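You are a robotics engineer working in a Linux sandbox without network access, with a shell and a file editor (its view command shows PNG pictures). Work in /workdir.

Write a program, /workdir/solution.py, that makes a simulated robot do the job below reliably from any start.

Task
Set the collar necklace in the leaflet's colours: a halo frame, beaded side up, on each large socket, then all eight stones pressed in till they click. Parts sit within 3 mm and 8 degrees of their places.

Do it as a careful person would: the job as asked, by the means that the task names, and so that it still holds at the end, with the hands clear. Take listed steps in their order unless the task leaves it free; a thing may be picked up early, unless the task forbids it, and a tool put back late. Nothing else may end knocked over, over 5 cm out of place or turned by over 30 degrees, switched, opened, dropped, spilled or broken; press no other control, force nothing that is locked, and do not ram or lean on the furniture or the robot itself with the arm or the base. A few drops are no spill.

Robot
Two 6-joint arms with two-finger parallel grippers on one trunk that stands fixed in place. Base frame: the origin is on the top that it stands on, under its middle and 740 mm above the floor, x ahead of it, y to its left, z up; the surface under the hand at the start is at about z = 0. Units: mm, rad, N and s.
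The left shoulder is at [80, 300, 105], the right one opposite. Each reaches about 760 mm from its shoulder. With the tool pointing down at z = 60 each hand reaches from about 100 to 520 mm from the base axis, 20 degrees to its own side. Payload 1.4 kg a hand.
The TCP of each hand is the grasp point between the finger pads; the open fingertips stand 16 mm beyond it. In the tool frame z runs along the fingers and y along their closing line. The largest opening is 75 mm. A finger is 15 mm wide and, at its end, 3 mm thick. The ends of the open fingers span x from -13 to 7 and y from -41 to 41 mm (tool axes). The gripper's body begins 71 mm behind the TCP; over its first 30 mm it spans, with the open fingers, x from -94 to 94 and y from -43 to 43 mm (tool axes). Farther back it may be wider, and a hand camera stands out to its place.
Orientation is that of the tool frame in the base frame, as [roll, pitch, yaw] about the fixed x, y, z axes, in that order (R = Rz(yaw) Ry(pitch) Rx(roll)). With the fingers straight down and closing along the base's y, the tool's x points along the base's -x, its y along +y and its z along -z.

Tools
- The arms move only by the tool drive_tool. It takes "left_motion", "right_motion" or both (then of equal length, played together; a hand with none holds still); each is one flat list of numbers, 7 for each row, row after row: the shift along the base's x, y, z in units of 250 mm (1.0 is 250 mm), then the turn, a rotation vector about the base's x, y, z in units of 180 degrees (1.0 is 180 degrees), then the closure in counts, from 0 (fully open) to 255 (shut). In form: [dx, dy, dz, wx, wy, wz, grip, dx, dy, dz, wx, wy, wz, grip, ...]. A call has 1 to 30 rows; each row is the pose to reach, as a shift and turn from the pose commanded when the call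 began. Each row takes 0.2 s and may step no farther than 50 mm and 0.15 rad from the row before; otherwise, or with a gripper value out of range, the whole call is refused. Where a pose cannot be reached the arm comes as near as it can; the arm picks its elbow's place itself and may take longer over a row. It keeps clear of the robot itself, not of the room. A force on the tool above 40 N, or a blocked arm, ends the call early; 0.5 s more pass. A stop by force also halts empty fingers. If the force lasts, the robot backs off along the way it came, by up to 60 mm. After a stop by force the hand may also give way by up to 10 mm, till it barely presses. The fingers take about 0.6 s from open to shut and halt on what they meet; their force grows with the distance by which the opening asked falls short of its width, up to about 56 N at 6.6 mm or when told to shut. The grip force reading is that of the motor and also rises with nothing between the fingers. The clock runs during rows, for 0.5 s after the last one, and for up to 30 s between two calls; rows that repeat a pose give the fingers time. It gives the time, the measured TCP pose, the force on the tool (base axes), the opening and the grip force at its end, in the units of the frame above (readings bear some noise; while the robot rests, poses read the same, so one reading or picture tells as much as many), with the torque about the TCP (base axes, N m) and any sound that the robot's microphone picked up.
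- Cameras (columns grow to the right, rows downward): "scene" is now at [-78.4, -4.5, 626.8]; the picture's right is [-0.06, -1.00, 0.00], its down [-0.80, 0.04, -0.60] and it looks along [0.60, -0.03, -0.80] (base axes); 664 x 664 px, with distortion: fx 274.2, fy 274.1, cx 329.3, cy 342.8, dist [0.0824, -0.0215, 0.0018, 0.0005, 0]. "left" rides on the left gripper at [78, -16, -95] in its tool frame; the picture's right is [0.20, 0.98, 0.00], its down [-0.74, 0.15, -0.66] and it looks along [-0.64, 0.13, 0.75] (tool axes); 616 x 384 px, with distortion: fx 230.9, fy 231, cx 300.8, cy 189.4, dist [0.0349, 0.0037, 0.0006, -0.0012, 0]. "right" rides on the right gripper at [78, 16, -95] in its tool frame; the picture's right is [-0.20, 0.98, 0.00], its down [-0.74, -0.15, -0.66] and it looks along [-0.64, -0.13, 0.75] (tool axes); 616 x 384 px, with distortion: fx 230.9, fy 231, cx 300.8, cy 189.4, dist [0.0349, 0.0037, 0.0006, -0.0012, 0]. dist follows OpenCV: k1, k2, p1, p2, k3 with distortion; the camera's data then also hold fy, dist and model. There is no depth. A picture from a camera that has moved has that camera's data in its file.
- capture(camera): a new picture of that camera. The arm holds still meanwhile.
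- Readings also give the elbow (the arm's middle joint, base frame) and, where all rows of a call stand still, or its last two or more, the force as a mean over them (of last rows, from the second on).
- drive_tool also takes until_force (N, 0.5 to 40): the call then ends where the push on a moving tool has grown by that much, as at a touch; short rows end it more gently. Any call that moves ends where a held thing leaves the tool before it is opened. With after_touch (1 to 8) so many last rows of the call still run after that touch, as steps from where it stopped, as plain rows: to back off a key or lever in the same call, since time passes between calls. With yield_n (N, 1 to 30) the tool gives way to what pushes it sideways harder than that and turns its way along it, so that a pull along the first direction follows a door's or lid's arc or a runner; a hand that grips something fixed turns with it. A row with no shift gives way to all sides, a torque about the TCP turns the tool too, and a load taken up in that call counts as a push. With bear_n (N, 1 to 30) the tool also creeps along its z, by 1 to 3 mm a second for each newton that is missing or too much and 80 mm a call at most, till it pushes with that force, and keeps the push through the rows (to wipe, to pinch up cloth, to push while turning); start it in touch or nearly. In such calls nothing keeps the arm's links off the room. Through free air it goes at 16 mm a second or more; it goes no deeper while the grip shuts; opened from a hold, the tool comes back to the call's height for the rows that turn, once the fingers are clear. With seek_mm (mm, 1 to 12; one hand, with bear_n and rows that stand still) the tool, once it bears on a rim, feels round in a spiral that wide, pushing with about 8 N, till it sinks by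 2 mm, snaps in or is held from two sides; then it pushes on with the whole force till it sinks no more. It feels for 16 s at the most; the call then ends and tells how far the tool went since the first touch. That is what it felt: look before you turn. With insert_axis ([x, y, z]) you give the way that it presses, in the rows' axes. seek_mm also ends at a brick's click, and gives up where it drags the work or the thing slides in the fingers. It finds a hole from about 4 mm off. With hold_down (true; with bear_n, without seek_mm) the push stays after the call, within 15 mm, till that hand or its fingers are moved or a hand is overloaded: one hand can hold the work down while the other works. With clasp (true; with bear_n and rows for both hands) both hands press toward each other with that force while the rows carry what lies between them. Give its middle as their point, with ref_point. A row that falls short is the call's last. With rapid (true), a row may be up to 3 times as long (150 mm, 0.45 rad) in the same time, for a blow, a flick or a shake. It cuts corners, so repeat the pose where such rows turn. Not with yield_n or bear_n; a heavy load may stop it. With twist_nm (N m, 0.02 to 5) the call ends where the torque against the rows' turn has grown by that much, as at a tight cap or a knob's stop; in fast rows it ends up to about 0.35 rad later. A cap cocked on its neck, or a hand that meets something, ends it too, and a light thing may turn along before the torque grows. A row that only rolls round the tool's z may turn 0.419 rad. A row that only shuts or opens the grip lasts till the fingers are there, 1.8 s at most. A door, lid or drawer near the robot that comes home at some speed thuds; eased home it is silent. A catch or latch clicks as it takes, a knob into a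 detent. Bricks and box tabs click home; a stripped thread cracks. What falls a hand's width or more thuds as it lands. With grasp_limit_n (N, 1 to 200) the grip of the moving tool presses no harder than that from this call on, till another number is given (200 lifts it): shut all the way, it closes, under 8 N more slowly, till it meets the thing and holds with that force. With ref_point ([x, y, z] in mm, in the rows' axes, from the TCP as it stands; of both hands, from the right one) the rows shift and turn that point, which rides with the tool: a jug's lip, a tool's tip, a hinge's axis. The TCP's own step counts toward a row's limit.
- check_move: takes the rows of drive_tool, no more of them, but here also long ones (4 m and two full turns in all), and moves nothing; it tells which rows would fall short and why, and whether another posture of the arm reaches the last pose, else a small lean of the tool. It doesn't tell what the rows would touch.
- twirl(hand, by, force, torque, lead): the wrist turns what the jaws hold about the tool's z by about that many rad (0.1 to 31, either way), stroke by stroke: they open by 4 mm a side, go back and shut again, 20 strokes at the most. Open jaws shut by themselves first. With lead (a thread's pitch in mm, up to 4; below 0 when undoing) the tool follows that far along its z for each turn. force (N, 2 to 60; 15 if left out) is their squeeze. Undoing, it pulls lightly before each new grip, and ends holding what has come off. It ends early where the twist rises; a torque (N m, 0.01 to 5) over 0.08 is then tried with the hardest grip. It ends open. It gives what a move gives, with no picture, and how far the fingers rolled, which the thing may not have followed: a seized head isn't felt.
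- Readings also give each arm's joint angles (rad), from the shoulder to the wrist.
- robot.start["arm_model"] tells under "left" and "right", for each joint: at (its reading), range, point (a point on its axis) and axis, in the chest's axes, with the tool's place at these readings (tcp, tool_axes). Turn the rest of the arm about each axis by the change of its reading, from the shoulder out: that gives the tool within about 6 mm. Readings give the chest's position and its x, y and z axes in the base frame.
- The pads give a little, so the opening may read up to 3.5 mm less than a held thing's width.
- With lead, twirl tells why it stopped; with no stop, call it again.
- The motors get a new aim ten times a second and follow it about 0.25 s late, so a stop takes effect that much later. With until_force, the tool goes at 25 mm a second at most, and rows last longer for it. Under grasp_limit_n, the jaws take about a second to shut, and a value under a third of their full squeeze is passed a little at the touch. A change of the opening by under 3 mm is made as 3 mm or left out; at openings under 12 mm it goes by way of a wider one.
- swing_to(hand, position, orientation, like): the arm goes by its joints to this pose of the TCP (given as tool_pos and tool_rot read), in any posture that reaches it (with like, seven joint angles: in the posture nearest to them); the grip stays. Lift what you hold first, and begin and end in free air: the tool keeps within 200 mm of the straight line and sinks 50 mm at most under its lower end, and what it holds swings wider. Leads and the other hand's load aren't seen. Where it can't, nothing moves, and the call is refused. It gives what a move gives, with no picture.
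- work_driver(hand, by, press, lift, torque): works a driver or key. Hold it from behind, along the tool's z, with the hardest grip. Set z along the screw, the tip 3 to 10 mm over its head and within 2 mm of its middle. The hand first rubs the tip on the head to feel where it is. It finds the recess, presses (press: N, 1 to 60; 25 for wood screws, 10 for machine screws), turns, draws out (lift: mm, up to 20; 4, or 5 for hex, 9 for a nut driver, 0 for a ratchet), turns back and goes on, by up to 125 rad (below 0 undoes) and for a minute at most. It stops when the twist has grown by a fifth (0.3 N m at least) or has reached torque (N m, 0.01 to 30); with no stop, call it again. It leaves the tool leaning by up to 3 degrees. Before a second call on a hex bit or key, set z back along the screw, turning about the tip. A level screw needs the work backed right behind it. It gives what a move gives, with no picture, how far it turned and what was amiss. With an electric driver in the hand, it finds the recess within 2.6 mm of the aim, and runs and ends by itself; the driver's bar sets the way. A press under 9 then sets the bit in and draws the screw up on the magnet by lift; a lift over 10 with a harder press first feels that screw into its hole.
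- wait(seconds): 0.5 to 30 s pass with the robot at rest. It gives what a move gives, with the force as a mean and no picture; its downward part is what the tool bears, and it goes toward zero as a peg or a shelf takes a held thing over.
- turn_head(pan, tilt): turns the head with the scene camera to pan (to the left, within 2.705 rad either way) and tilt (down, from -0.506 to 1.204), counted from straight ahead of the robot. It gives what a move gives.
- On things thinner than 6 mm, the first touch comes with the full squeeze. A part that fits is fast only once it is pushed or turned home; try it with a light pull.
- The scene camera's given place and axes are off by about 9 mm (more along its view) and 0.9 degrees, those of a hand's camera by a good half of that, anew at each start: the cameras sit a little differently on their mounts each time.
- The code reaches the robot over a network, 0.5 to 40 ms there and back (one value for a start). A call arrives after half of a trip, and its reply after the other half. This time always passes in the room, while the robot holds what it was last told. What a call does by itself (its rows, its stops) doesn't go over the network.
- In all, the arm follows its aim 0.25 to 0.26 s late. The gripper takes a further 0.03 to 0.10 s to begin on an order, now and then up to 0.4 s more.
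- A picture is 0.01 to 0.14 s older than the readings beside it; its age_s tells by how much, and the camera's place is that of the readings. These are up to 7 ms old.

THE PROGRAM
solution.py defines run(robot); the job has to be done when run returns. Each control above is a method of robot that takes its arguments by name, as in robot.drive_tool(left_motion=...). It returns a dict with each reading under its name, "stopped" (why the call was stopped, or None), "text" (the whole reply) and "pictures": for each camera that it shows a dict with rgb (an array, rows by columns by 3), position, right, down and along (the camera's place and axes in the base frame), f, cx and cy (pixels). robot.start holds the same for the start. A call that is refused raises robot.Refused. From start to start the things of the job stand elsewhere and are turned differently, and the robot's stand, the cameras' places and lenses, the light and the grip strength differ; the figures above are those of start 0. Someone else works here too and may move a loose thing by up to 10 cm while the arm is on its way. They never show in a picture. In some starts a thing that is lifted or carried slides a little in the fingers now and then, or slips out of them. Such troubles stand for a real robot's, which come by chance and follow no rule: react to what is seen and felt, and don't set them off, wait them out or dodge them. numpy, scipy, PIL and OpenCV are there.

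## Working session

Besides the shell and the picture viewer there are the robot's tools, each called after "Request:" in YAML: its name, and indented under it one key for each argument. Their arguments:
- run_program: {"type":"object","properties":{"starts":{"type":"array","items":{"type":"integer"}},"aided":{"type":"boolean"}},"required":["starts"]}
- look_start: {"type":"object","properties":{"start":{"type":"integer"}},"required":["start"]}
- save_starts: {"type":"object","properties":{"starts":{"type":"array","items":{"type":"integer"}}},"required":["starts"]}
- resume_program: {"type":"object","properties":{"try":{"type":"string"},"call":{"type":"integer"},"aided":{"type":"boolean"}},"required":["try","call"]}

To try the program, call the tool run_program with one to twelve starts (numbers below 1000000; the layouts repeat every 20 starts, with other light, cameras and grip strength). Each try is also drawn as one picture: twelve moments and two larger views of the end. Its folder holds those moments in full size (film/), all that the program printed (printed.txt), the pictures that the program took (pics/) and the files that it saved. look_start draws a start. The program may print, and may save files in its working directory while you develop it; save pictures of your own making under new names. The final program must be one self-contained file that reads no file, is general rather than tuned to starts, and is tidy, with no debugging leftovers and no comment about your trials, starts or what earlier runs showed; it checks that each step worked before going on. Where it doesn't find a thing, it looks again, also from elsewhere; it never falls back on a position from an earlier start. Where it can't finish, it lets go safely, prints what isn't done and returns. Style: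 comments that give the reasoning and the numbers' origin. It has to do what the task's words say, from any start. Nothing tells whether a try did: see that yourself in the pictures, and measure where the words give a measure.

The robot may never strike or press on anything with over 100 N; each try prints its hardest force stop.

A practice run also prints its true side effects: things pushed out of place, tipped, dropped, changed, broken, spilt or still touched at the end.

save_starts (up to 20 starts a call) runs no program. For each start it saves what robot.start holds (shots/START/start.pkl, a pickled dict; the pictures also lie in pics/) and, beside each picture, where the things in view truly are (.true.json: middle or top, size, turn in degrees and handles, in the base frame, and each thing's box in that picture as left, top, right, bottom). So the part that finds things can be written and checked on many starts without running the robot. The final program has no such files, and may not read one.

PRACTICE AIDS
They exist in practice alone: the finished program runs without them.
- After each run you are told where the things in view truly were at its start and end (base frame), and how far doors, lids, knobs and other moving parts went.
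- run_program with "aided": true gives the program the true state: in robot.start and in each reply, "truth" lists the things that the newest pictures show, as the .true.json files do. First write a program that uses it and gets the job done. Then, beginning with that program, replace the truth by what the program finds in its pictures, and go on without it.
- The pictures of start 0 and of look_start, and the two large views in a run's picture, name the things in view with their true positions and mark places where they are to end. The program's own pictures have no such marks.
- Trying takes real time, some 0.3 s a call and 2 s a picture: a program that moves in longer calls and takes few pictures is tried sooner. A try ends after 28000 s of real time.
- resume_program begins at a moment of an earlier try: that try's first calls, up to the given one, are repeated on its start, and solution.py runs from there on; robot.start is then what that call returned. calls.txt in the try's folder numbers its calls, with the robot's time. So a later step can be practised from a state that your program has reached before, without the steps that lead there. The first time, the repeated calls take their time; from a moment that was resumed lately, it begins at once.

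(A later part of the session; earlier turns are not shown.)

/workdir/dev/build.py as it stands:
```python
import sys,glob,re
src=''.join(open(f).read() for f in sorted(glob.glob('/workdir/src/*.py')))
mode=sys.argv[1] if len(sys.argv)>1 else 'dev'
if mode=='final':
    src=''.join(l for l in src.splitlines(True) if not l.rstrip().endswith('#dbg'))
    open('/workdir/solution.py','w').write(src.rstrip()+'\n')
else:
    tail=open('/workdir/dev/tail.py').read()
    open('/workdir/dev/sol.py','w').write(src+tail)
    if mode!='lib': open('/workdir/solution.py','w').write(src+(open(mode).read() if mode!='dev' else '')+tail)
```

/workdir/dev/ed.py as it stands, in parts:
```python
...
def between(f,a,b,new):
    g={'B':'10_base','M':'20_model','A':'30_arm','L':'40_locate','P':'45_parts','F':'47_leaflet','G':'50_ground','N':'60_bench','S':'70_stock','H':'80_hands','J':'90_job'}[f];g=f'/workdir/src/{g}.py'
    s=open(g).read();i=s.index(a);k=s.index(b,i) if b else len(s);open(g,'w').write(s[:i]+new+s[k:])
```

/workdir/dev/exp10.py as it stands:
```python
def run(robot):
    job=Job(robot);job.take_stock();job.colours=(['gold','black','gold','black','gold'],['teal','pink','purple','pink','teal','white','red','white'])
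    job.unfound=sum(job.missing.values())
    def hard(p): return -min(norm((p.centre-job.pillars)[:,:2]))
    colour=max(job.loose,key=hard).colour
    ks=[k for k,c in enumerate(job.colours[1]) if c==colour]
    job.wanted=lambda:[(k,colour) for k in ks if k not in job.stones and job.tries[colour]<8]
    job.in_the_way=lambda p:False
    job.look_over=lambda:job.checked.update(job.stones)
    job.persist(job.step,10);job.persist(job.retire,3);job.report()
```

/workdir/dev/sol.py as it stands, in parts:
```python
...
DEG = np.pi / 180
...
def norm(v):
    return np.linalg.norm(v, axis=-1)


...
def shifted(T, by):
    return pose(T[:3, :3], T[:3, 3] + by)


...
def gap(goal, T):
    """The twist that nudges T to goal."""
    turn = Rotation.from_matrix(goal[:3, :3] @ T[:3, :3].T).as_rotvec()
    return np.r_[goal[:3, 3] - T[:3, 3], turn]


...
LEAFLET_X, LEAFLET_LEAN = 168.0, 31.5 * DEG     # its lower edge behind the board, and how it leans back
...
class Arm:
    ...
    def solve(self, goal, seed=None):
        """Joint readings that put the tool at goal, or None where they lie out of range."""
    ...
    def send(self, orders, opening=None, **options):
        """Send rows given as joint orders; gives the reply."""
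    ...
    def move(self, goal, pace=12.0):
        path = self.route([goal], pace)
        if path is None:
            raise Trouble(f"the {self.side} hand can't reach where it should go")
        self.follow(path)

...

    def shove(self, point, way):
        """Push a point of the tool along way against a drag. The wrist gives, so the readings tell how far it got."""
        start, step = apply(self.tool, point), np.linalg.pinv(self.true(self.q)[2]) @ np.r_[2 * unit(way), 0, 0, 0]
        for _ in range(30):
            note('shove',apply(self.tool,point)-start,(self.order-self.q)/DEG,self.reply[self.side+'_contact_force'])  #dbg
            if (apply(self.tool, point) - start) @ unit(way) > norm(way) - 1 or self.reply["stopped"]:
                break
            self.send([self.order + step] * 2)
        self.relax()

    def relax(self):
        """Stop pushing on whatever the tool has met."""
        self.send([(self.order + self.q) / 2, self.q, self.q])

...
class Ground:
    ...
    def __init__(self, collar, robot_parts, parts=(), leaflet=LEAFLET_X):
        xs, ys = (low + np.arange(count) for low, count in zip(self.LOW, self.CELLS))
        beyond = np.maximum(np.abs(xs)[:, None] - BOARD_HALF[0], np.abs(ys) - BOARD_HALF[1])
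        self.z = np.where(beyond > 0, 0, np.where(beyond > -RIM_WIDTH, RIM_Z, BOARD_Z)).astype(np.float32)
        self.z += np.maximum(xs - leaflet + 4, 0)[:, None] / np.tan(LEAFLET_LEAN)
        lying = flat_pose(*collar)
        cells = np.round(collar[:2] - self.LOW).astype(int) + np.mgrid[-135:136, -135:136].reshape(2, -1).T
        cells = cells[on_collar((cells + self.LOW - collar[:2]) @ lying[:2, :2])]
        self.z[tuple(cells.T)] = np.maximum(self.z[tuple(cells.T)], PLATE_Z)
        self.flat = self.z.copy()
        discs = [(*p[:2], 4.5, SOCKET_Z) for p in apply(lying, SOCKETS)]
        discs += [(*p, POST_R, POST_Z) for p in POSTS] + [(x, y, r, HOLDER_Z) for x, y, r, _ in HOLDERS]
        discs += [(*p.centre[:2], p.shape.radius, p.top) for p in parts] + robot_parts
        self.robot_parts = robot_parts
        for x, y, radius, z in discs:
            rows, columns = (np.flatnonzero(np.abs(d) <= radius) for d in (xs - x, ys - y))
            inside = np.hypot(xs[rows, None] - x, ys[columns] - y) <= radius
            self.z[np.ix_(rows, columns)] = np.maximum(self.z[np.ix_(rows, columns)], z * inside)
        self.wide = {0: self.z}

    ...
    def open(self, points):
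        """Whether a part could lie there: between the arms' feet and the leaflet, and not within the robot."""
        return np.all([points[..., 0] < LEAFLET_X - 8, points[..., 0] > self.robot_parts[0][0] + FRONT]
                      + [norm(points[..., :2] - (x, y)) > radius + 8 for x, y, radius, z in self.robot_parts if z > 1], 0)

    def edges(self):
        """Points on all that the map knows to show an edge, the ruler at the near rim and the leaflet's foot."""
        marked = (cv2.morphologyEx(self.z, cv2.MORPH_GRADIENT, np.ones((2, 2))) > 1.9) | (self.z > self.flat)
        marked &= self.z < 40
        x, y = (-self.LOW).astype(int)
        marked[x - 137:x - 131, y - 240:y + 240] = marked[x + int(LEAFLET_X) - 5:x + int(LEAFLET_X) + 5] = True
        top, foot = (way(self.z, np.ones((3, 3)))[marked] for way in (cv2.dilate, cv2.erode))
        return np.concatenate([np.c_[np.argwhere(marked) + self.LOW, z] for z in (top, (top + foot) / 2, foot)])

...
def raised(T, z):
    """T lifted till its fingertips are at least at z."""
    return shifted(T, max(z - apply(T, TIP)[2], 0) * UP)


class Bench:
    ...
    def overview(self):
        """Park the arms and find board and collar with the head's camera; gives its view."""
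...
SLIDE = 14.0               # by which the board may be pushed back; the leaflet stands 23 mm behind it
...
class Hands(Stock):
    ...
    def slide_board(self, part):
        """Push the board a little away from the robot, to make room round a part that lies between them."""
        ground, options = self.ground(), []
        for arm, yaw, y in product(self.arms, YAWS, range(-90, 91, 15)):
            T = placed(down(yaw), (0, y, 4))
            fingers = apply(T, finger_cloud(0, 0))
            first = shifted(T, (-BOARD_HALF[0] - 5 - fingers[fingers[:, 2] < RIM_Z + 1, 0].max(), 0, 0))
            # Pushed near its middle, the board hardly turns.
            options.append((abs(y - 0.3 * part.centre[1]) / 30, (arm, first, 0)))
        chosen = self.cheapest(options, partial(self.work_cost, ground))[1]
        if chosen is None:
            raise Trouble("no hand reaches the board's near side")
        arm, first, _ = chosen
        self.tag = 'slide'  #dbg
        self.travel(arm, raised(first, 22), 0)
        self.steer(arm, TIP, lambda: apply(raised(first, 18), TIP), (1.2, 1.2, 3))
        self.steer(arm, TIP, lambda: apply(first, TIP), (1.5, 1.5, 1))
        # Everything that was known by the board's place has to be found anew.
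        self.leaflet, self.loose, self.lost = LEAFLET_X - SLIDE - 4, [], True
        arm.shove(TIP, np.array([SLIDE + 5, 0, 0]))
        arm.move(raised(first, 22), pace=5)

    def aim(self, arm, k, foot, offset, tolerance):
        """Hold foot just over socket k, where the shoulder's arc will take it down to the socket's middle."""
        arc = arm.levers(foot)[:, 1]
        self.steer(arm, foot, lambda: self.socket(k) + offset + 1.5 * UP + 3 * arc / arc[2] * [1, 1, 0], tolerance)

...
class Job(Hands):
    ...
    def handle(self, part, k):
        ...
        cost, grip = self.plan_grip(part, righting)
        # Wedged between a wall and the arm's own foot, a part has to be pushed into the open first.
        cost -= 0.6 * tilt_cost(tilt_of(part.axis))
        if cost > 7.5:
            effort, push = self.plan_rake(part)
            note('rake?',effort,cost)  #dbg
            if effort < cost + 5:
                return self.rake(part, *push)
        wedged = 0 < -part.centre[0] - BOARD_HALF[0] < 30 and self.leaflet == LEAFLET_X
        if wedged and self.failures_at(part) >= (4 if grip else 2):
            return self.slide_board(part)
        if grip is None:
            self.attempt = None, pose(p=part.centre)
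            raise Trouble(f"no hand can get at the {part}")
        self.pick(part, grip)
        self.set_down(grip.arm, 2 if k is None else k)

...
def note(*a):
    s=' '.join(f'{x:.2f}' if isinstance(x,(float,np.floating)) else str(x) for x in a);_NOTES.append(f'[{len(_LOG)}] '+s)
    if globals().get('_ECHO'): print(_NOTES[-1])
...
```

```bash
cd /workdir && for r in runs/030*; do echo $r; grep -v "travel\|steer\|frame?\|pale\|candidate\|stock\|gauge\|sight" $r/notes.txt | cut -c1-170 | head -60; done
```

```text
runs/030_start217
[81] inspect white mini stone [ 24.06 -47.25  16.75] -> ('white mini stone', array([ 24.15, -47.47,  16.75]), 0, 0.5)
[94] inspect white mini stone [-50.32  20.04  18.27] -> ('white mini stone', array([-50.97,  20.69,  18.26]), 35, 0.26)
[124] inspect red mini stone [-154.51 -104.19    8.13] -> ('red mini stone', array([-154.63, -104.66,    8.75]), 0, 0.62)
[124] == handle red mini stone [-154.63 -104.66    8.75] 0.00 -> 6
[153] grip red mini stone inf None
[158] grip red mini stone inf None
[226] rake? inf inf
[226] !!  no hand can get at the red mini stone
[260] inspect red mini stone [-154.63 -104.66    8.75] -> ('red mini stone', array([-154.61, -104.58,    8.75]), 0, 0.63)
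[260] == handle red mini stone [-154.61 -104.58    8.75] 0.00 -> 6
[278] grip red mini stone inf None
[283] grip red mini stone inf None
[352] rake? inf inf
[352] !!  no hand can get at the red mini stone
[384] inspect red mini stone [-154.61 -104.58    8.75] -> ('red mini stone', array([-154.62, -104.77,    8.75]), 0, 0.65)
[384] == handle red mini stone [-154.62 -104.77    8.75] 0.00 -> 6
[400] grip red mini stone inf None
[405] grip red mini stone inf None
[473] rake? inf inf
[486] shove [0. 0. 0.] [-0.21  0.75  0.26 -0.23  0.16 -0.3 ] [-0.7, 0.3, 2.2]
[487] shove [ 1.77 -0.69 -0.24] [-0.14  0.81  0.14 -0.26  0.2  -0.41] [-0.9, 0.9, 1.9]
[488] shove [ 3.99 -1.31 -0.91] [-0.01  0.79 -0.03 -0.13  0.2  -0.31] [-1.0, -0.7, 0.6]
[489] shove [ 5.15 -2.17 -1.72] [-0.14  0.72 -0.21 -0.08  0.21 -0.42] [-1.0, -0.7, 1.9]
[490] shove [ 6.32 -2.64 -1.99] [-0.23  0.73 -0.31 -0.1   0.3  -0.52] [-2.4, -0.7, 1.1]
[491] shove [ 6.64 -2.82 -1.96] [-0.15  0.81 -0.43 -0.13  0.88 -0.43] [-2.3, -1.5, 0.5]
[492] shove [ 6.6  -2.89 -1.93] [-0.26  0.96 -0.6  -0.13  1.34 -0.54] [-3.6, -0.8, 0.5]
[493] shove [ 6.93 -2.94 -1.85] [-0.28  0.96 -0.64 -0.25  1.8  -0.58] [-5.5, -2.5, 0.3]
[494] shove [ 7.1  -2.89 -1.93] [-0.46  1.09 -0.8  -0.17  2.16 -0.75] [-4.4, -1.7, 0.8]
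[495] shove [ 7.21 -2.72 -1.85] [-0.55  0.85 -0.66 -0.49  2.61 -0.97] [-5.2, -1.7, -0.1]
[496] shove [ 7.2  -2.77 -1.87] [-0.54  0.9  -0.79 -0.51  3.22 -0.88] [-6.2, -0.9, 1.4]
[497] shove [ 7.38 -2.62 -1.86] [-0.65  0.6  -0.65 -0.74  3.65 -1.07] [-5.7, -0.2, 0.2]
[498] shove [ 7.38 -2.68 -1.74] [-0.75  0.73 -0.8  -0.76  4.13 -1.1 ] [-7.7, -2.0, 0.4]
[499] shove [ 7.54 -2.71 -1.68] [-0.83  0.7  -0.84 -0.86  4.58 -1.2 ] [-7.5, -0.6, -0.5]
[500] shove [ 7.59 -2.82 -1.64] [-0.89  0.68 -0.91 -0.96  5.09 -1.23] [-7.5, 0.6, -0.2]
[501] shove [ 7.59 -2.9  -1.52] [-0.93  0.72 -1.02 -1.03  5.61 -1.32] [-6.2, 0.9, 1.0]
[502] shove [ 7.67 -2.81 -1.36] [-1.23  0.73 -1.04 -1.15  5.85 -1.64] [-8.8, -0.1, -0.7]
[503] shove [ 7.73 -2.86 -1.19] [-1.3   0.7  -1.08 -1.28  6.35 -1.65] [-8.7, -0.2, 0.8]
[504] shove [ 7.7  -2.91 -1.14] [-1.4   0.69 -1.16 -1.37  6.84 -1.75] [-9.2, -0.5, -0.6]
[505] shove [ 8.   -3.04 -1.06] [-1.37  0.81 -1.33 -1.37  7.36 -1.75] [-9.5, 1.6, 0.6]
[506] shove [ 8.1  -3.11 -0.92] [-1.44  0.68 -1.31 -1.56  7.82 -1.89] [-8.7, 0.5, 0.3]
[507] shove [ 8.06 -3.14 -0.82] [-1.57  0.67 -1.38 -1.66  8.29 -1.93] [-11.1, 0.7, 0.4]
[508] shove [ 8.13 -3.32 -0.75] [-1.57  0.73 -1.53 -1.72  8.83 -1.97] [-11.5, 1.4, -0.2]
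[509] shove [ 8.85 -3.56 -0.11] [-1.48  0.68 -1.45 -2.02  9.26 -2.01] [-12.0, 1.6, -0.6]
[510] shove [ 9.76 -4.34  0.18] [-1.57  0.67 -1.43 -2.29  9.36 -2.13] [-11.6, 0.2, 0.1]
[511] shove [10.41 -4.82  0.73] [-1.47  0.5  -1.32 -2.66  9.81 -2.02] [-10.8, 1.9, 0.8]
[512] shove [11.23 -5.22  1.05] [-1.67  0.51 -1.28 -2.89  9.88 -2.23] [-12.1, 1.7, 0.3]
[513] shove [11.59 -5.32  1.23] [-1.72  0.41 -1.28 -3.06 10.3  -2.31] [-12.4, 1.1, 0.5]
[514] shove [12.76 -6.08  1.82] [-1.72  0.52 -1.27 -3.34 10.43 -2.36] [-12.8, 2.7, 1.9]
[515] shove [13.75 -6.76  2.26] [-1.69  0.59 -1.3  -3.58 10.64 -2.4 ] [-13.0, 1.5, 1.5]
[571] inspect white mini stone [-144.62  -81.9    17.94] -> ('overturned mini stone', array([-144.97,  -82.32,   18.56]), 108, -0.08)
[656] inspect red mini stone [-157.95 -102.59    7.97] -> ('red mini stone', array([-158.33, -103.23,    8.75]), 0, 0.57)
[669] inspect white mini stone [ 24.15 -46.96  16.75] -> ('white mini stone', array([ 24.18, -46.51,  16.75]), 0, 0.55)
[677] inspect white mini stone [ 159.31 -181.47   31.55] -> ('white mini stone', array([ 158.  , -182.87,   27.4 ]), 105, -0.22)
[684] inspect overturned mini stone [ 155.84 -218.59   31.05] -> ('white mini stone', array([ 158.3 , -217.06,   36.11]), 28, -0.26)
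[694] inspect white mini stone [151.82 185.71  22.2 ] -> ('white mini stone', array([152.69, 184.96,  18.38]), 86, -0.41)
[705] inspect white mini stone [138.06 -73.18  19.29] -> ('overturned mini stone', array([137.58, -70.5 ,  18.21]), 109, -0.39)
[716] inspect white mini stone [-52.11  19.4   19.05] -> ('white mini stone', array([-52.55,  19.25,  17.68]), 81, 0.22)
[736] inspect red mini stone [-158.33 -103.23    8.75] -> ('red mini stone', array([-158.2 , -103.1 ,    8.75]), 0, 0.61)
[736] == handle red mini stone [-158.2  -103.1     8.75] 0.00 -> 6
[763] grip red mini stone inf None
runs/030_start37
[88] inspect white mini stone [ 24.32 -47.39  16.75] -> ('white mini stone', array([ 24.22, -47.35,  16.75]), 0, 0.59)
[96] inspect purple large stone [142.63  38.1   21.48] -> ('purple large stone', array([142.88,  38.26,  20.9 ]), 0, 0.55)
[109] inspect white mini stone [-50.33  20.01  18.25] -> ('white mini stone', array([-50.83,  20.4 ,  18.24]), 35, 0.29)
[139] inspect red mini stone [-154.23 -103.82    8.83] -> ('red mini stone', array([-154.57, -104.02,    7.95]), 35, 0.73)
[139] == handle red mini stone [-154.57 -104.02    7.95] 35.00 -> 6
[149] grip red mini stone inf None
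[200] rake? inf inf
[200] !!  no hand can get at the red mini stone
[232] inspect red mini stone [-154.57 -104.02    7.95] -> ('red mini stone', array([-154.72, -103.97,    7.94]), 35, 0.73)
[232] == handle red mini stone [-154.72 -103.97    7.94] 35.00 -> 6
[241] grip red mini stone inf None
[291] rake? inf inf
[291] !!  no hand can get at the red mini stone
[316] inspect red mini stone [-154.72 -103.97    7.94] -> ('red mini stone', array([-154.43, -104.03,    7.94]), 35, 0.74)
[316] == handle red mini stone [-154.43 -104.03    7.94] 35.00 -> 6
[325] grip red mini stone inf None
[376] rake? inf inf
[390] shove [0. 0. 0.] [ 0.04 -0.02 -0.03  0.28  0.12  0.19] [0.6, 3.1, 0.0]
[391] shove [ 0.33 -0.1  -0.05] [-0.35  0.14 -0.17  0.27  0.13 -0.31] [-0.2, 0.9, 0.8]
[392] shove [ 2.46 -0.77  0.04] [-0.18  0.29 -0.27  0.17  0.1  -0.43] [-0.9, 0.2, -0.6]
[393] shove [ 4.14 -1.4  -0.06] [-0.17  0.46 -0.44  0.19  0.11 -0.53] [-1.4, 0.0, -1.2]
[394] shove [ 6.03 -1.91  0.12] [-0.12  0.61 -0.52  0.11  0.14 -0.54] [-1.9, -1.9, -0.2]
[395] shove [ 7.29 -2.41 -0.3 ] [-0.2   0.58 -0.61  0.13  0.3  -0.51] [-2.8, -1.7, -0.4]
[396] shove [ 7.62 -2.55 -0.14] [-0.21  0.75 -0.76  0.11  0.74 -0.58] [-3.0, -1.6, -1.4]
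[397] shove [ 7.85 -2.14  0.2 ] [-0.4   0.74 -0.71 -0.08  1.1  -0.79] [-3.9, -1.0, -0.9]
[398] shove [ 8.1  -1.94  0.22] [-0.85  0.59 -0.62 -0.24  1.18 -0.98] [-3.4, -2.3, -0.9]
[399] shove [ 8.29 -2.01  0.27] [-0.91  0.7  -0.75 -0.26  1.65 -1.01] [-4.1, -1.5, -1.4]
[400] shove [ 8.41 -2.21  0.44] [-0.65  0.72 -0.84 -0.35  2.49 -0.69] [-5.8, -1.1, -0.4]
[401] shove [ 8.43 -2.32  0.43] [-0.65  0.62 -0.86 -0.49  3.04 -0.81] [-5.2, -1.5, -0.4]
[402] shove [ 8.5  -2.28  0.6 ] [-0.75  0.59 -0.88 -0.61  3.51 -0.91] [-6.5, -2.5, -0.8]
[403] shove [ 8.72 -2.29  0.61] [-0.75  0.62 -0.98 -0.64  4.03 -0.93] [-6.1, -1.8, -1.5]
[404] shove [ 8.69 -2.25  0.82] [-1.06  0.5  -0.9  -0.87  4.28 -1.25] [-7.0, -1.4, 0.0]
[405] shove [ 8.91 -2.37  0.85] [-1.08  0.53 -1.   -0.93  4.78 -1.27] [-7.7, -0.4, -0.2]
[406] shove [ 8.96 -2.5   0.98] [-1.13  0.62 -1.13 -1.    5.28 -1.36] [-7.9, -1.5, -0.6]
[407] shove [ 9.09 -2.66  1.19] [-1.13  0.68 -1.23 -1.1   5.82 -1.36] [-8.2, 0.3, 0.0]
[408] shove [ 9.31 -2.82  1.5 ] [-0.94  0.66 -1.27 -1.26  6.55 -1.19] [-10.1, -0.3, 0.1]
[409] shove [ 9.71 -3.1   1.86] [-0.92  0.74 -1.34 -1.42  6.98 -1.29] [-9.5, 0.1, -1.4]
[410] shove [ 9.8  -3.24  1.9 ] [-1.13  0.79 -1.44 -1.49  7.3  -1.46] [-9.2, 1.2, 0.7]
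[411] shove [ 9.98 -3.26  1.84] [-1.32  0.68 -1.45 -1.61  7.61 -1.72] [-9.9, 0.6, 0.4]
[412] shove [11.4  -4.18  3.08] [-1.24  0.55 -1.14 -2.26  7.73 -1.73] [-9.2, 0.6, -0.2]
[413] shove [11.47 -4.25  3.17] [-1.48  0.7  -1.29 -2.29  8.03 -1.94] [-10.6, 1.1, 0.4]
[414] shove [11.77 -4.26  3.3 ] [-1.68  0.54 -1.22 -2.49  8.31 -2.15] [-10.3, 0.8, -0.8]
[415] shove [11.97 -4.37  3.42] [-1.76  0.65 -1.36 -2.54  8.73 -2.28] [-11.7, 0.3, -0.2]
[416] shove [12.16 -4.46  3.74] [-1.8   0.6  -1.36 -2.74  9.2  -2.39] [-12.0, 1.7, -0.1]
[417] shove [13.45 -5.37  4.24] [-1.71  0.69 -1.37 -3.01  9.37 -2.34] [-11.9, 0.8, 0.9]
[418] shove [14.76 -6.    4.89] [-1.59  0.61 -1.25 -3.37  9.63 -2.28] [-11.8, 0.2, 0.9]
[419] shove [15.22 -6.27  4.98] [-1.89  0.79 -1.38 -3.42  9.7  -2.6 ] [-12.1, 3.1, 0.8]
[540] inspect red mini stone [-157.81 -103.41    7.68] -> ('red mini stone', array([-157.34, -102.89,    7.95]), 35, 0.75)
[550] inspect teal large stone [  69.94 -202.1    19.32] -> ('teal large stone', array([  69.06, -200.42,   16.9 ]), 0, 0.6)
[564] inspect overturned mini stone [-142.63  399.06    3.08] -> None
[572] inspect white mini stone [ 24.58 -47.08  16.75] -> ('white mini stone', array([ 24.45, -46.98,  16.75]), 0, 0.5)
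[580] inspect purple large stone [142.47  37.94  20.9 ] -> ('purple large stone', array([142.84,  37.85,  20.9 ]), 0, 0.56)
[588] inspect overturned mini stone [ 84.45 -27.45  12.99] -> ('overturned mini stone', array([ 83.9 , -27.26,  14.76]), 108, 0.1)
[596] inspect white mini stone [159.17 140.6   31.95] -> ('white mini stone', array([157.06, 138.45,  29.21]), 50, 0.16)
[607] inspect white mini stone [159.48 187.95  31.91] -> ('white mini stone', array([156.69, 186.97,  27.73]), 69, 0.05)
[719] inspect white mini stone [85.07 26.47 14.2 ] -> ('white mini stone', array([87.61, 28.91, 15.79]), 88, 0.15)
[725] inspect white mini stone [ 24.16 -47.06  16.75] -> ('white mini stone', array([ 24.22, -46.9 ,  16.75]), 0, 0.54)
[752] inspect red mini stone [-157.64 -103.18    7.95] -> ('red mini stone', array([-156.76, -102.87,    8.07]), 26, 0.72)
[769] inspect white mini stone [-50.53  20.09  17.96] -> ('white mini stone', array([-49.97,  16.24,  18.26]), 35, 0.25)
[797] inspect red mini stone [-156.76 -102.87    8.07] -> ('red mini stone', array([-157.09, -102.82,    7.95]), 35, 0.72)
```

```bash
cd /workdir && python3 - <<'E'
import sys;sys.path.insert(0,'/workdir/dev');from ed import *
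between('A','''    def shove(self, point, way):''','''    def relax(self):''','''    def shove(self, goal):
        """Move to a pose near by against a drag. The joints give, so what they lack is added up on their orders."""
        first, last = self.q, self.solve(goal, self.q)
        for share in np.minimum(np.arange(1, 45) / 15, 1) if last is not None else ():
            lack = first + share * (last - first) - self.q
            stopped = self.send([self.order + np.clip(0.6 * lack, -DEG, DEG)] * 2)["stopped"]
            note('shove',gap(goal,self.tool)[:3],(self.order-self.q)/DEG,self.reply[self.side+'_contact_force'])  #dbg
            if stopped or norm(gap(goal, self.tool)[:3]) < 1.5:
                break
        self.relax()

''')
between('H','''        # Everything that was known by the board's place''','''    def aim(self''','''        # At the 12 N that the board takes, the fingers lag 5 mm behind the readings.
        before, self.lost = self.board, True
        arm.shove(shifted(first, (5 + 5 + SLIDE + self.leaflet - LEAFLET_X, 0, 0)))
        arm.move(raised(first, 22), pace=5)
        self.overview()
        self.leaflet -= (np.linalg.inv(before) @ self.board)[0, 3]
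        note('slid',self.leaflet,gap(self.board,before))  #dbg

''')
sub('J','''and self.leaflet == LEAFLET_X''','''and self.leaflet > LEAFLET_X - SLIDE + 4''')
sub('G','''        self.robot_parts = robot_parts
''','''        self.robot_parts, self.leaflet = robot_parts, leaflet
''')
sub('G','''points[..., 0] < LEAFLET_X - 8''','''points[..., 0] < self.leaflet - 8''')
sub('G','''marked[x + int(LEAFLET_X) - 5:x + int(LEAFLET_X) + 5]''','''marked[x + int(self.leaflet) - 5:x + int(self.leaflet) + 5]''')
E
sed -i 's/    job.in_the_way=lambda p:False/    job.in_the_way=lambda p:False;job.failures_at=lambda p:2+len(job.failures)/' dev/exp10.py; sed -i 's/job.tries\[colour\]<8/job.tries[colour]<6/' dev/exp10.py; python3 dev/build.py dev/exp10.py
```

```text
(no output)
```

Request:
run_program:
  starts: [217,37]
  aided: true

```text
start 217: the program ran to its end; ended at 3932 s after 4987 calls; force stops 0; side effects: none; picture: runs/031_start217/film.png
truly, at the start (base frame, mm): gold halo frame middle [287.0, 33.0, 17.0], turned -90.0 degrees; black halo frame middle [287.0, 89.0, 17.0], turned -90.0 degrees; gold halo frame middle [287.0, -293.0, 17.0], turned -90.0 degrees; black halo frame middle [287.0, -237.0, 17.0], turned -90.0 degrees; gold halo frame middle [231.0, 89.0, 17.0], turned -90.0 degrees; teal snap stone middle [337.0, -302.0, 15.0], turned 149.0 degrees; pink snap stone middle [269.0, -22.0, 15.0], turned 65.0 degrees; purple snap stone middle [410.0, -64.0, 19.0], turned 59.0 degrees; pink snap stone middle [131.0, -101.0, 15.0], turned -96.0 degrees; teal snap stone middle [197.0, -130.0, 17.0], turned 40.0 degrees; white mini snap middle [217.0, -83.0, 15.0], turned 120.0 degrees; red mini snap middle [114.0, -207.0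, 5.0], turned 65.0 degrees; white mini snap middle [291.0, -149.0, 14.0], turned 31.0 degrees; necklace leaflet middle [537.0, -102.0, 133.0], turned -90.0 degrees; necklace project board middle [267.0, -102.0, 9.0], turned -90.0 degrees; collar necklace middle [263.0, -102.0, 11.0], turned -90.0 degrees
truly, at the end (base frame, mm): gold halo frame middle [296.0, 32.0, 17.0], turned -89.0 degrees; black halo frame middle [296.0, 88.0, 17.0], turned -90.0 degrees; gold halo frame middle [297.0, -294.0, 17.0], turned -90.0 degrees; black halo frame middle [297.0, -238.0, 17.0], turned -90.0 degrees; gold halo frame middle [240.0, 88.0, 17.0], turned -90.0 degrees; teal snap stone middle [347.0, -302.0, 15.0], turned 149.0 degrees; pink snap stone middle [260.0, 24.0, 15.0], turned 78.0 degrees; purple snap stone middle [420.0, -64.0, 19.0], turned 59.0 degrees; pink snap stone middle [143.0, -103.0, 15.0], turned -96.0 degrees; teal snap stone middle [206.0, -131.0, 17.0], turned 40.0 degrees; white mini snap middle [227.0, -85.0, 14.0], turned 115.0 degrees; red mini snap middle [114.0, -207.0, 5.0], turned 65.0 degrees; white mini snap middle [302.0, -150.0, 14.0], turned 31.0 degrees; collar necklace middle [273.0, -103.0, 11.0], turned -90.0 degrees; necklace project board middle [277.0, -103.0, 9.0], turned -90.0 degrees; necklace leaflet middle [537.0, -102.0, 133.0], turned -90.0 degrees
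Setback: no hand can get at the red mini stone.
Setback: no hand can get at the red mini stone.
Not done: the frame on socket 1, the frame on socket 2, the frame on socket 3, the frame on socket 4, the frame on socket 5, the stone in socket 1, the stone in socket 2, the stone in socket 3, the stone in socket 4, the stone in socket 5, the stone in socket 6, the stone in socket 7, the stone in socket 8.
calls 4987 real s 2407 cpu 787

start 37: the program ran to its end; ended at 276 s after 290 calls; force stops 2, the hardest at 42 N; side effects: none; picture: runs/031_start37/film.png
truly, at the start (base frame, mm): gold halo frame middle [287.0, 33.0, 17.0], turned -90.0 degrees; black halo frame middle [287.0, 89.0, 17.0], turned -90.0 degrees; gold halo frame middle [287.0, -293.0, 17.0], turned -90.0 degrees; black halo frame middle [287.0, -237.0, 17.0], turned -90.0 degrees; gold halo frame middle [231.0, 89.0, 17.0], turned -90.0 degrees; teal snap stone middle [337.0, -302.0, 15.0], turned 149.0 degrees; pink snap stone middle [269.0, -22.0, 15.0], turned 65.0 degrees; purple snap stone middle [410.0, -64.0, 19.0], turned 59.0 degrees; pink snap stone middle [131.0, -101.0, 15.0], turned -96.0 degrees; teal snap stone middle [197.0, -130.0, 17.0], turned 40.0 degrees; white mini snap middle [217.0, -83.0, 15.0], turned 120.0 degrees; red mini snap middle [114.0, -207.0, 5.0], turned 65.0 degrees; white mini snap middle [291.0, -149.0, 14.0], turned 31.0 degrees; necklace leaflet middle [537.0, -102.0, 133.0], turned -90.0 degrees; necklace project board middle [267.0, -102.0, 9.0], turned -90.0 degrees; collar necklace middle [263.0, -102.0, 11.0], turned -90.0 degrees
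truly, at the end (base frame, mm): gold halo frame middle [289.0, 33.0, 17.0], turned -90.0 degrees; black halo frame middle [289.0, 89.0, 17.0], turned -90.0 degrees; black halo frame middle [289.0, -237.0, 17.0], turned -90.0 degrees; gold halo frame middle [233.0, 89.0, 17.0], turned -90.0 degrees; teal snap stone middle [339.0, -302.0, 15.0], turned 149.0 degrees; pink snap stone middle [271.0, -22.0, 15.0], turned 65.0 degrees; purple snap stone middle [411.0, -64.0, 19.0], turned 59.0 degrees; pink snap stone middle [134.0, -101.0, 15.0], turned -96.0 degrees; teal snap stone middle [199.0, -130.0, 17.0], turned 40.0 degrees; white mini snap middle [218.0, -84.0, 14.0], turned 115.0 degrees; red mini snap middle [114.0, -207.0, 5.0], turned 65.0 degrees; white mini snap middle [293.0, -149.0, 14.0], turned 31.0 degrees; collar necklace middle [265.0, -102.0, 11.0], turned -90.0 degrees; necklace project board middle [269.0, -102.0, 9.0], turned -90.0 degrees
Setback: the right hand ends 168 mm short of its goal; stopped in row 4 (right hand): the force on the tool passed its limit at 40 N (the readings are from after the stop); the commanded pose is now the measured one.
Setback: the right hand ends 309 mm short of its goal; stopped in row 5 (right hand): the arm was blocked (hand on the robot's body); the commanded pose is now the measured one.
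Setback: the right hand ends 297 mm short of its goal; it was held back.
Setback: the right hand ends 297 mm short of its goal; it was held back.
Setback: the right hand ends 297 mm short of its goal; it was held back.
Setback: the right hand ends 297 mm short of its goal; it was held back.
Setback: the right hand ends 297 mm short of its goal; it was held back.
Setback: the right hand ends 296 mm short of its goal; it was held back.
Setback: the right hand ends 296 mm short of its goal; it was held back.
Setback: the right hand ends 296 mm short of its goal; it was held back.
Setback: the right hand ends 296 mm short of its goal; it was held back.
Setback: the right hand ends 296 mm short of its goal; it was held back.
Setback: the right hand ends 296 mm short of its goal; it was held back.
Not done: the frame on socket 1, the frame on socket 2, the frame on socket 3, the frame on socket 4, the frame on socket 5, the stone in socket 1, the stone in socket 2, the stone in socket 3, the stone in socket 4, the stone in socket 5, the stone in socket 6, the stone in socket 7, the stone in socket 8.
calls 290 real s 186 cpu 52
```

```bash
cd /workdir && for r in runs/031*; do echo $r; grep "shove" $r/notes.txt | awk 'NR%4==0' | cut -c1-170; grep -v "travel\|steer\|frame?\|pale\|candidate\|stock\|gauge\|sight\|shove\|inspect" $r/notes.txt | cut -c1-170 | head -30; done
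```

```text
runs/031_start217
[245] shove [19.77  1.89  1.42] [-0.13  0.57 -0.75  0.42  0.42 -0.07] [-1.9, -2.9, -1.5]
[249] shove [14.12 -0.59 -0.33] [-0.44  0.82 -0.84  0.53  1.09 -0.02] [-3.5, -3.1, -1.4]
[253] shove [12.54 -0.25 -0.76] [-0.82  0.59 -0.93 -0.82  5.05 -0.78] [-7.5, -1.2, -0.8]
[257] shove [10.16  0.59 -1.64] [-1.35  0.7  -1.26 -3.19 10.06 -1.3 ] [-11.8, -0.4, -0.5]
[261] shove [ 8.94  0.6  -1.83] [-1.75  0.41 -1.17 -6.14 13.73 -1.74] [-13.9, 0.2, 1.2]
[265] shove [ 7.16  1.01 -2.19] [-1.84  0.28 -0.76 -9.28 17.18 -1.89] [-13.9, 2.2, 5.1]
[269] shove [ 3.23  1.73 -2.17] [ -1.68   0.91  -0.48 -11.6   18.57  -2.05] [-14.7, -0.8, 9.9]
[273] shove [ 2.23  1.79 -2.07] [ -2.16   1.35  -0.09 -13.9   19.45  -2.82] [-16.2, 0.5, 14.6]
[277] shove [ 1.76  1.67 -1.93] [ -2.49   1.75   0.28 -15.97  20.05  -3.16] [-17.8, 1.7, 18.1]
[281] shove [ 1.37  1.75 -1.62] [ -2.6    2.21   0.48 -17.7   20.55  -2.99] [-21.6, -2.0, 20.1]
[285] shove [ 1.08  1.66 -1.41] [ -2.49   2.6    0.63 -19.25  21.03  -2.58] [-21.7, -1.0, 23.4]
[1001] shove [14.6   0.96  0.58] [-0.49  0.73 -0.52  0.37  0.07 -0.22] [-1.1, -2.7, -0.5]
[1005] shove [ 8.81 -0.33  0.02] [-0.1   1.12 -0.95  0.68  0.43 -0.12] [-1.7, -1.9, -0.8]
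[1009] shove [ 7.11 -0.17 -0.3 ] [-0.58  0.79 -0.83 -0.12  1.88 -0.3 ] [-4.5, -2.4, -0.9]
[1013] shove [ 6.11  0.08 -0.58] [-1.22  0.54 -0.85 -1.49  5.25 -1.23] [-7.1, -1.0, -0.5]
[1017] shove [ 5.01  0.43 -0.96] [-1.1   0.15 -0.63 -3.28  9.21 -1.49] [-5.5, 4.7, 2.5]
[1021] shove [ 2.77  1.51 -2.2 ] [-0.99  0.62 -0.42 -5.28 11.68 -1.44] [-8.3, 1.8, 4.9]
[1025] shove [ 1.9   1.73 -2.26] [-1.76  1.57  0.01 -7.59 12.15 -1.33] [-10.6, 0.3, 8.7]
[1029] shove [ 1.71  1.67 -1.96] [-1.98  2.18  0.49 -9.82 12.73 -1.32] [-13.8, -0.7, 13.8]
[1033] shove [ 1.51  1.38 -1.97] [ -1.98   2.53   1.14 -12.02  13.32  -1.4 ] [-11.5, 0.8, 18.3]
[1037] shove [ 1.23  1.38 -1.63] [ -1.69   2.72   1.7  -13.96  13.99  -1.53] [-12.5, 1.2, 23.3]
[1041] shove [ 1.08  1.36 -1.5 ] [ -1.47   3.16   2.01 -15.51  14.54  -1.68] [-11.2, -1.1, 25.9]
[2099] shove [11.77  1.05  0.06] [ 0.02  0.63 -0.42  0.32  0.12 -0.03] [-0.7, -0.8, 0.4]
[2103] shove [8.01 0.15 0.61] [-0.07  0.23 -0.8   0.48  0.38 -0.21] [-1.4, -0.5, -2.2]
[2107] shove [ 5.54 -0.51 -0.87] [-0.57  0.8  -1.01  0.3   1.12 -0.79] [-2.8, -1.4, -2.4]
[2111] shove [ 4.43 -0.41 -1.03] [-0.79  0.79 -0.78 -0.83  4.07 -0.69] [-5.2, -0.9, -0.5]
[2115] shove [ 3.74 -0.12 -0.93] [-0.84  0.88 -0.67 -1.97  7.21 -0.78] [-8.6, -0.2, 0.8]
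[2119] shove [ 3.37  0.04 -1.08] [-0.95  0.59 -0.21 -3.41  9.77 -1.17] [-7.0, 3.6, 4.2]
[2123] shove [ 2.82  0.47 -0.92] [-1.14  0.7  -0.05 -4.62 11.75 -1.54] [-9.5, 4.0, 6.0]
[2127] shove [ 2.46  0.59 -0.72] [-1.44  0.83  0.04 -5.7  13.26 -1.89] [-9.9, 2.7, 6.4]
[2131] shove [ 2.08  0.59 -0.76] [-1.6   0.96  0.14 -6.72 14.56 -2.18] [-11.9, 3.0, 8.2]
[2135] shove [ 1.76  0.75 -0.82] [-1.88  1.12  0.23 -7.7  15.49 -2.52] [-10.7, 3.2, 9.0]
[2139] shove [ 1.39  0.8  -0.59] [-2.    1.15  0.35 -8.54 16.22 -2.71] [-13.9, 1.7, 10.6]
[3275] shove [10.75  0.95 -0.38] [-0.06  0.85 -0.4   0.18  0.2  -0.17] [-0.8, 0.4, -0.1]
[3279] shove [ 7.93 -0.55 -0.52] [-0.31  0.56 -0.66  0.35  0.42 -0.1 ] [-2.8, -2.5, -1.1]
[3283] shove [ 4.92 -0.45 -0.34] [-0.67  0.9  -0.95  0.33  0.89 -0.7 ] [-4.2, -2.5, -0.7]
[3287] shove [ 3.61 -0.51 -0.66] [-0.65  0.33 -0.56 -0.87  3.41 -0.75] [-6.1, 0.6, -0.3]
[3291] shove [ 3.44 -0.27 -0.62] [-1.02  0.07 -0.32 -2.04  5.71 -1.17] [-5.8, 2.4, -0.2]
[3295] shove [ 2.87  0.01 -0.59] [-1.22 -0.19 -0.13 -3.2   7.69 -1.37] [-7.6, 3.8, 1.5]
[3299] shove [ 2.65  0.43 -0.49] [-1.24  0.28 -0.45 -3.89  9.47 -1.4 ] [-9.0, 4.2, 2.2]
[3303] shove [ 2.31  0.54 -0.45] [-1.26  0.84 -0.81 -4.51 10.93 -1.43] [-9.9, 1.1, 1.9]
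[3307] shove [ 1.62  0.65 -0.31] [-1.78  1.08 -1.01 -5.28 11.48 -2.22] [-13.1, -1.6, 2.8]
[3311] shove [ 1.34  0.41 -0.42] [-1.91  0.75 -0.76 -6.34 12.16 -2.43] [-13.9, -0.8, 3.5]
[123] == handle red mini stone [-154.64 -104.65    8.75] 0.00 -> 6
[152] grip red mini stone inf None
[157] grip red mini stone inf None
[224] rake? inf inf
[292] slid 160.70 [ 7.3  -0.75  0.    0.    0.    0.  ]
[774] == handle red mini stone [-161.89 -103.99    8.75] 0.00 -> 6
[810] grip red mini stone inf None
[847] grip red mini stone inf None
[977] rake? inf inf
[1048] slid 158.90 [ 1.8  -0.28  0.    0.    0.    0.  ]
[1509] == handle red mini stone [-163.72 -103.66    8.75] 0.00 -> 6
[1552] grip red mini stone inf None
[1598] grip red mini stone inf None
[2075] rake? inf inf
[2146] slid 158.20 [ 0.7  -0.32  0.    0.    0.    0.  ]
[2617] == handle red mini stone [-164.8  -103.47    8.75] 0.00 -> 6
[2661] grip red mini stone inf None
[2710] grip red mini stone inf None
[3250] rake? inf inf
[3319] slid 157.60 [0.6  0.31 0.   0.   0.   0.  ]
[3563] == handle red mini stone [-165.56 -103.18    8.75] 0.00 -> 6
[3610] grip red mini stone inf None
[3661] grip red mini stone inf None
[4267] rake? inf inf
[4267] !!  no hand can get at the red mini stone
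[4299] == handle red mini stone [-165.51 -103.06    8.75] 0.00 -> 6
[4336] grip red mini stone inf None
[4388] grip red mini stone inf None
[4987] rake? inf inf
[4987] !!  no hand can get at the red mini stone
runs/031_start37
[217] shove [18.5   0.38  0.11] [ 0.24  0.22 -0.28  0.16  0.26 -0.  ] [-1.1, 0.8, 0.5]
[221] shove [15.33  1.17  0.61] [-0.14  0.37 -0.99 -0.31  1.2  -0.25] [-5.4, -4.2, -1.3]
[225] shove [12.42  1.16 -1.42] [-0.82  0.01 -0.77 -2.84  4.55 -0.75] [-6.9, -0.3, 0.2]
[229] shove [ 9.04  2.17 -2.9 ] [-1.62  0.25 -0.62 -6.7   9.07 -1.96] [-11.2, -1.2, 6.3]
[233] shove [ 7.85  2.19 -3.2 ] [ -1.58   0.67  -0.06 -10.71  13.05  -2.16] [-12.5, -0.2, 9.9]
[237] shove [ 7.07  2.36 -3.12] [ -1.46   1.05   0.47 -14.61  16.78  -2.2 ] [-13.6, 1.1, 16.4]
[241] shove [ 5.97  2.57 -2.78] [ -1.76   1.95   0.62 -18.14  20.24  -2.32] [-14.5, -2.5, 22.0]
[245] shove [ 4.88  2.63 -2.58] [ -2.5    2.59   0.93 -21.65  22.7   -2.86] [-19.4, -1.4, 26.3]
[249] shove [ 4.2   2.79 -2.03] [ -3.06   2.73   1.32 -24.94  24.66  -3.42] [-21.8, -3.2, 31.2]
[132] == handle red mini stone [-154.8  -104.09    7.97] 35.00 -> 6
[141] grip red mini stone inf None
[192] rake? inf inf
[252] !!  the right hand ends 168 mm short of its goal; stopped in row 4 (right hand): the force on the tool passed its limit at 40 N (the readings are from after the sto
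[256] !!  the right hand ends 309 mm short of its goal; stopped in row 5 (right hand): the arm was blocked (hand on the robot's body); the commanded pose is now the measu
[259] !!  the right hand ends 297 mm short of its goal; it was held back
[262] !!  the right hand ends 297 mm short of its goal; it was held back
[265] !!  the right hand ends 297 mm short of its goal; it was held back
[268] !!  the right hand ends 297 mm short of its goal; it was held back
[271] !!  the right hand ends 297 mm short of its goal; it was held back
[274] !!  the right hand ends 296 mm short of its goal; it was held back
[277] !!  the right hand ends 296 mm short of its goal; it was held back
[280] !!  the right hand ends 296 mm short of its goal; it was held back
[283] !!  the right hand ends 296 mm short of its goal; it was held back
[286] !!  the right hand ends 296 mm short of its goal; it was held back
[289] !!  the right hand ends 296 mm short of its goal; it was held back
```

```bash
cd /workdir && ls && wc -l src/*.py && ls dev && ls -d runs/* 2>/dev/null | tail -3; ls /tmp/src_v0*
```

```text
data
dev
pics
runs
shots
solution.py
src
start0
   185 src/10_base.py
   151 src/20_model.py
   343 src/30_arm.py
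   138 src/40_locate.py
   424 src/45_parts.py
    49 src/47_leaflet.py
    82 src/50_ground.py
   243 src/60_bench.py
   141 src/70_stock.py
   406 src/80_hands.py
   217 src/90_job.py
  2379 total
bm.py
brief.py
build.py
calls.py
data.py
ed.py
err1.py
err2.py
exp1.py
exp10.py
exp11.py
exp12.py
exp2.py
exp3.py
exp4.py
exp5.py
exp6.py
exp7.py
exp8.py
exp9.py
exp_head.py
fing.py
fing2.py
fing3.py
fing4.py
fing5.py
fol.py
hb.py
kin0.py
kp.py
lf.py
lib0.py
mkdata.py
mock.py
model1.py
model2.py
mont.py
moved.py
near.py
offs.py
old.py
pic.py
replay.py
sol.py
steerlog.py
sv.py
tail.py
tiltg.py
tr.py
vc.py
why.py
world.py
runs/030_start37
runs/031_start217
runs/031_start37
/tmp/src_v019:
10_base.py
20_model.py
30_arm.py
40_locate.py
45_parts.py
47_leaflet.py
50_ground.py
60_bench.py
70_stock.py
80_hands.py
90_job.py

/tmp/src_v022:
10_base.py
20_model.py
30_arm.py
40_locate.py
45_parts.py
47_leaflet.py
50_ground.py
60_bench.py
70_stock.py
80_hands.py
90_job.py

/tmp/src_v028:
10_base.py
20_model.py
30_arm.py
40_locate.py
45_parts.py
47_leaflet.py
50_ground.py
60_bench.py
70_stock.py
80_hands.py
90_job.py
```

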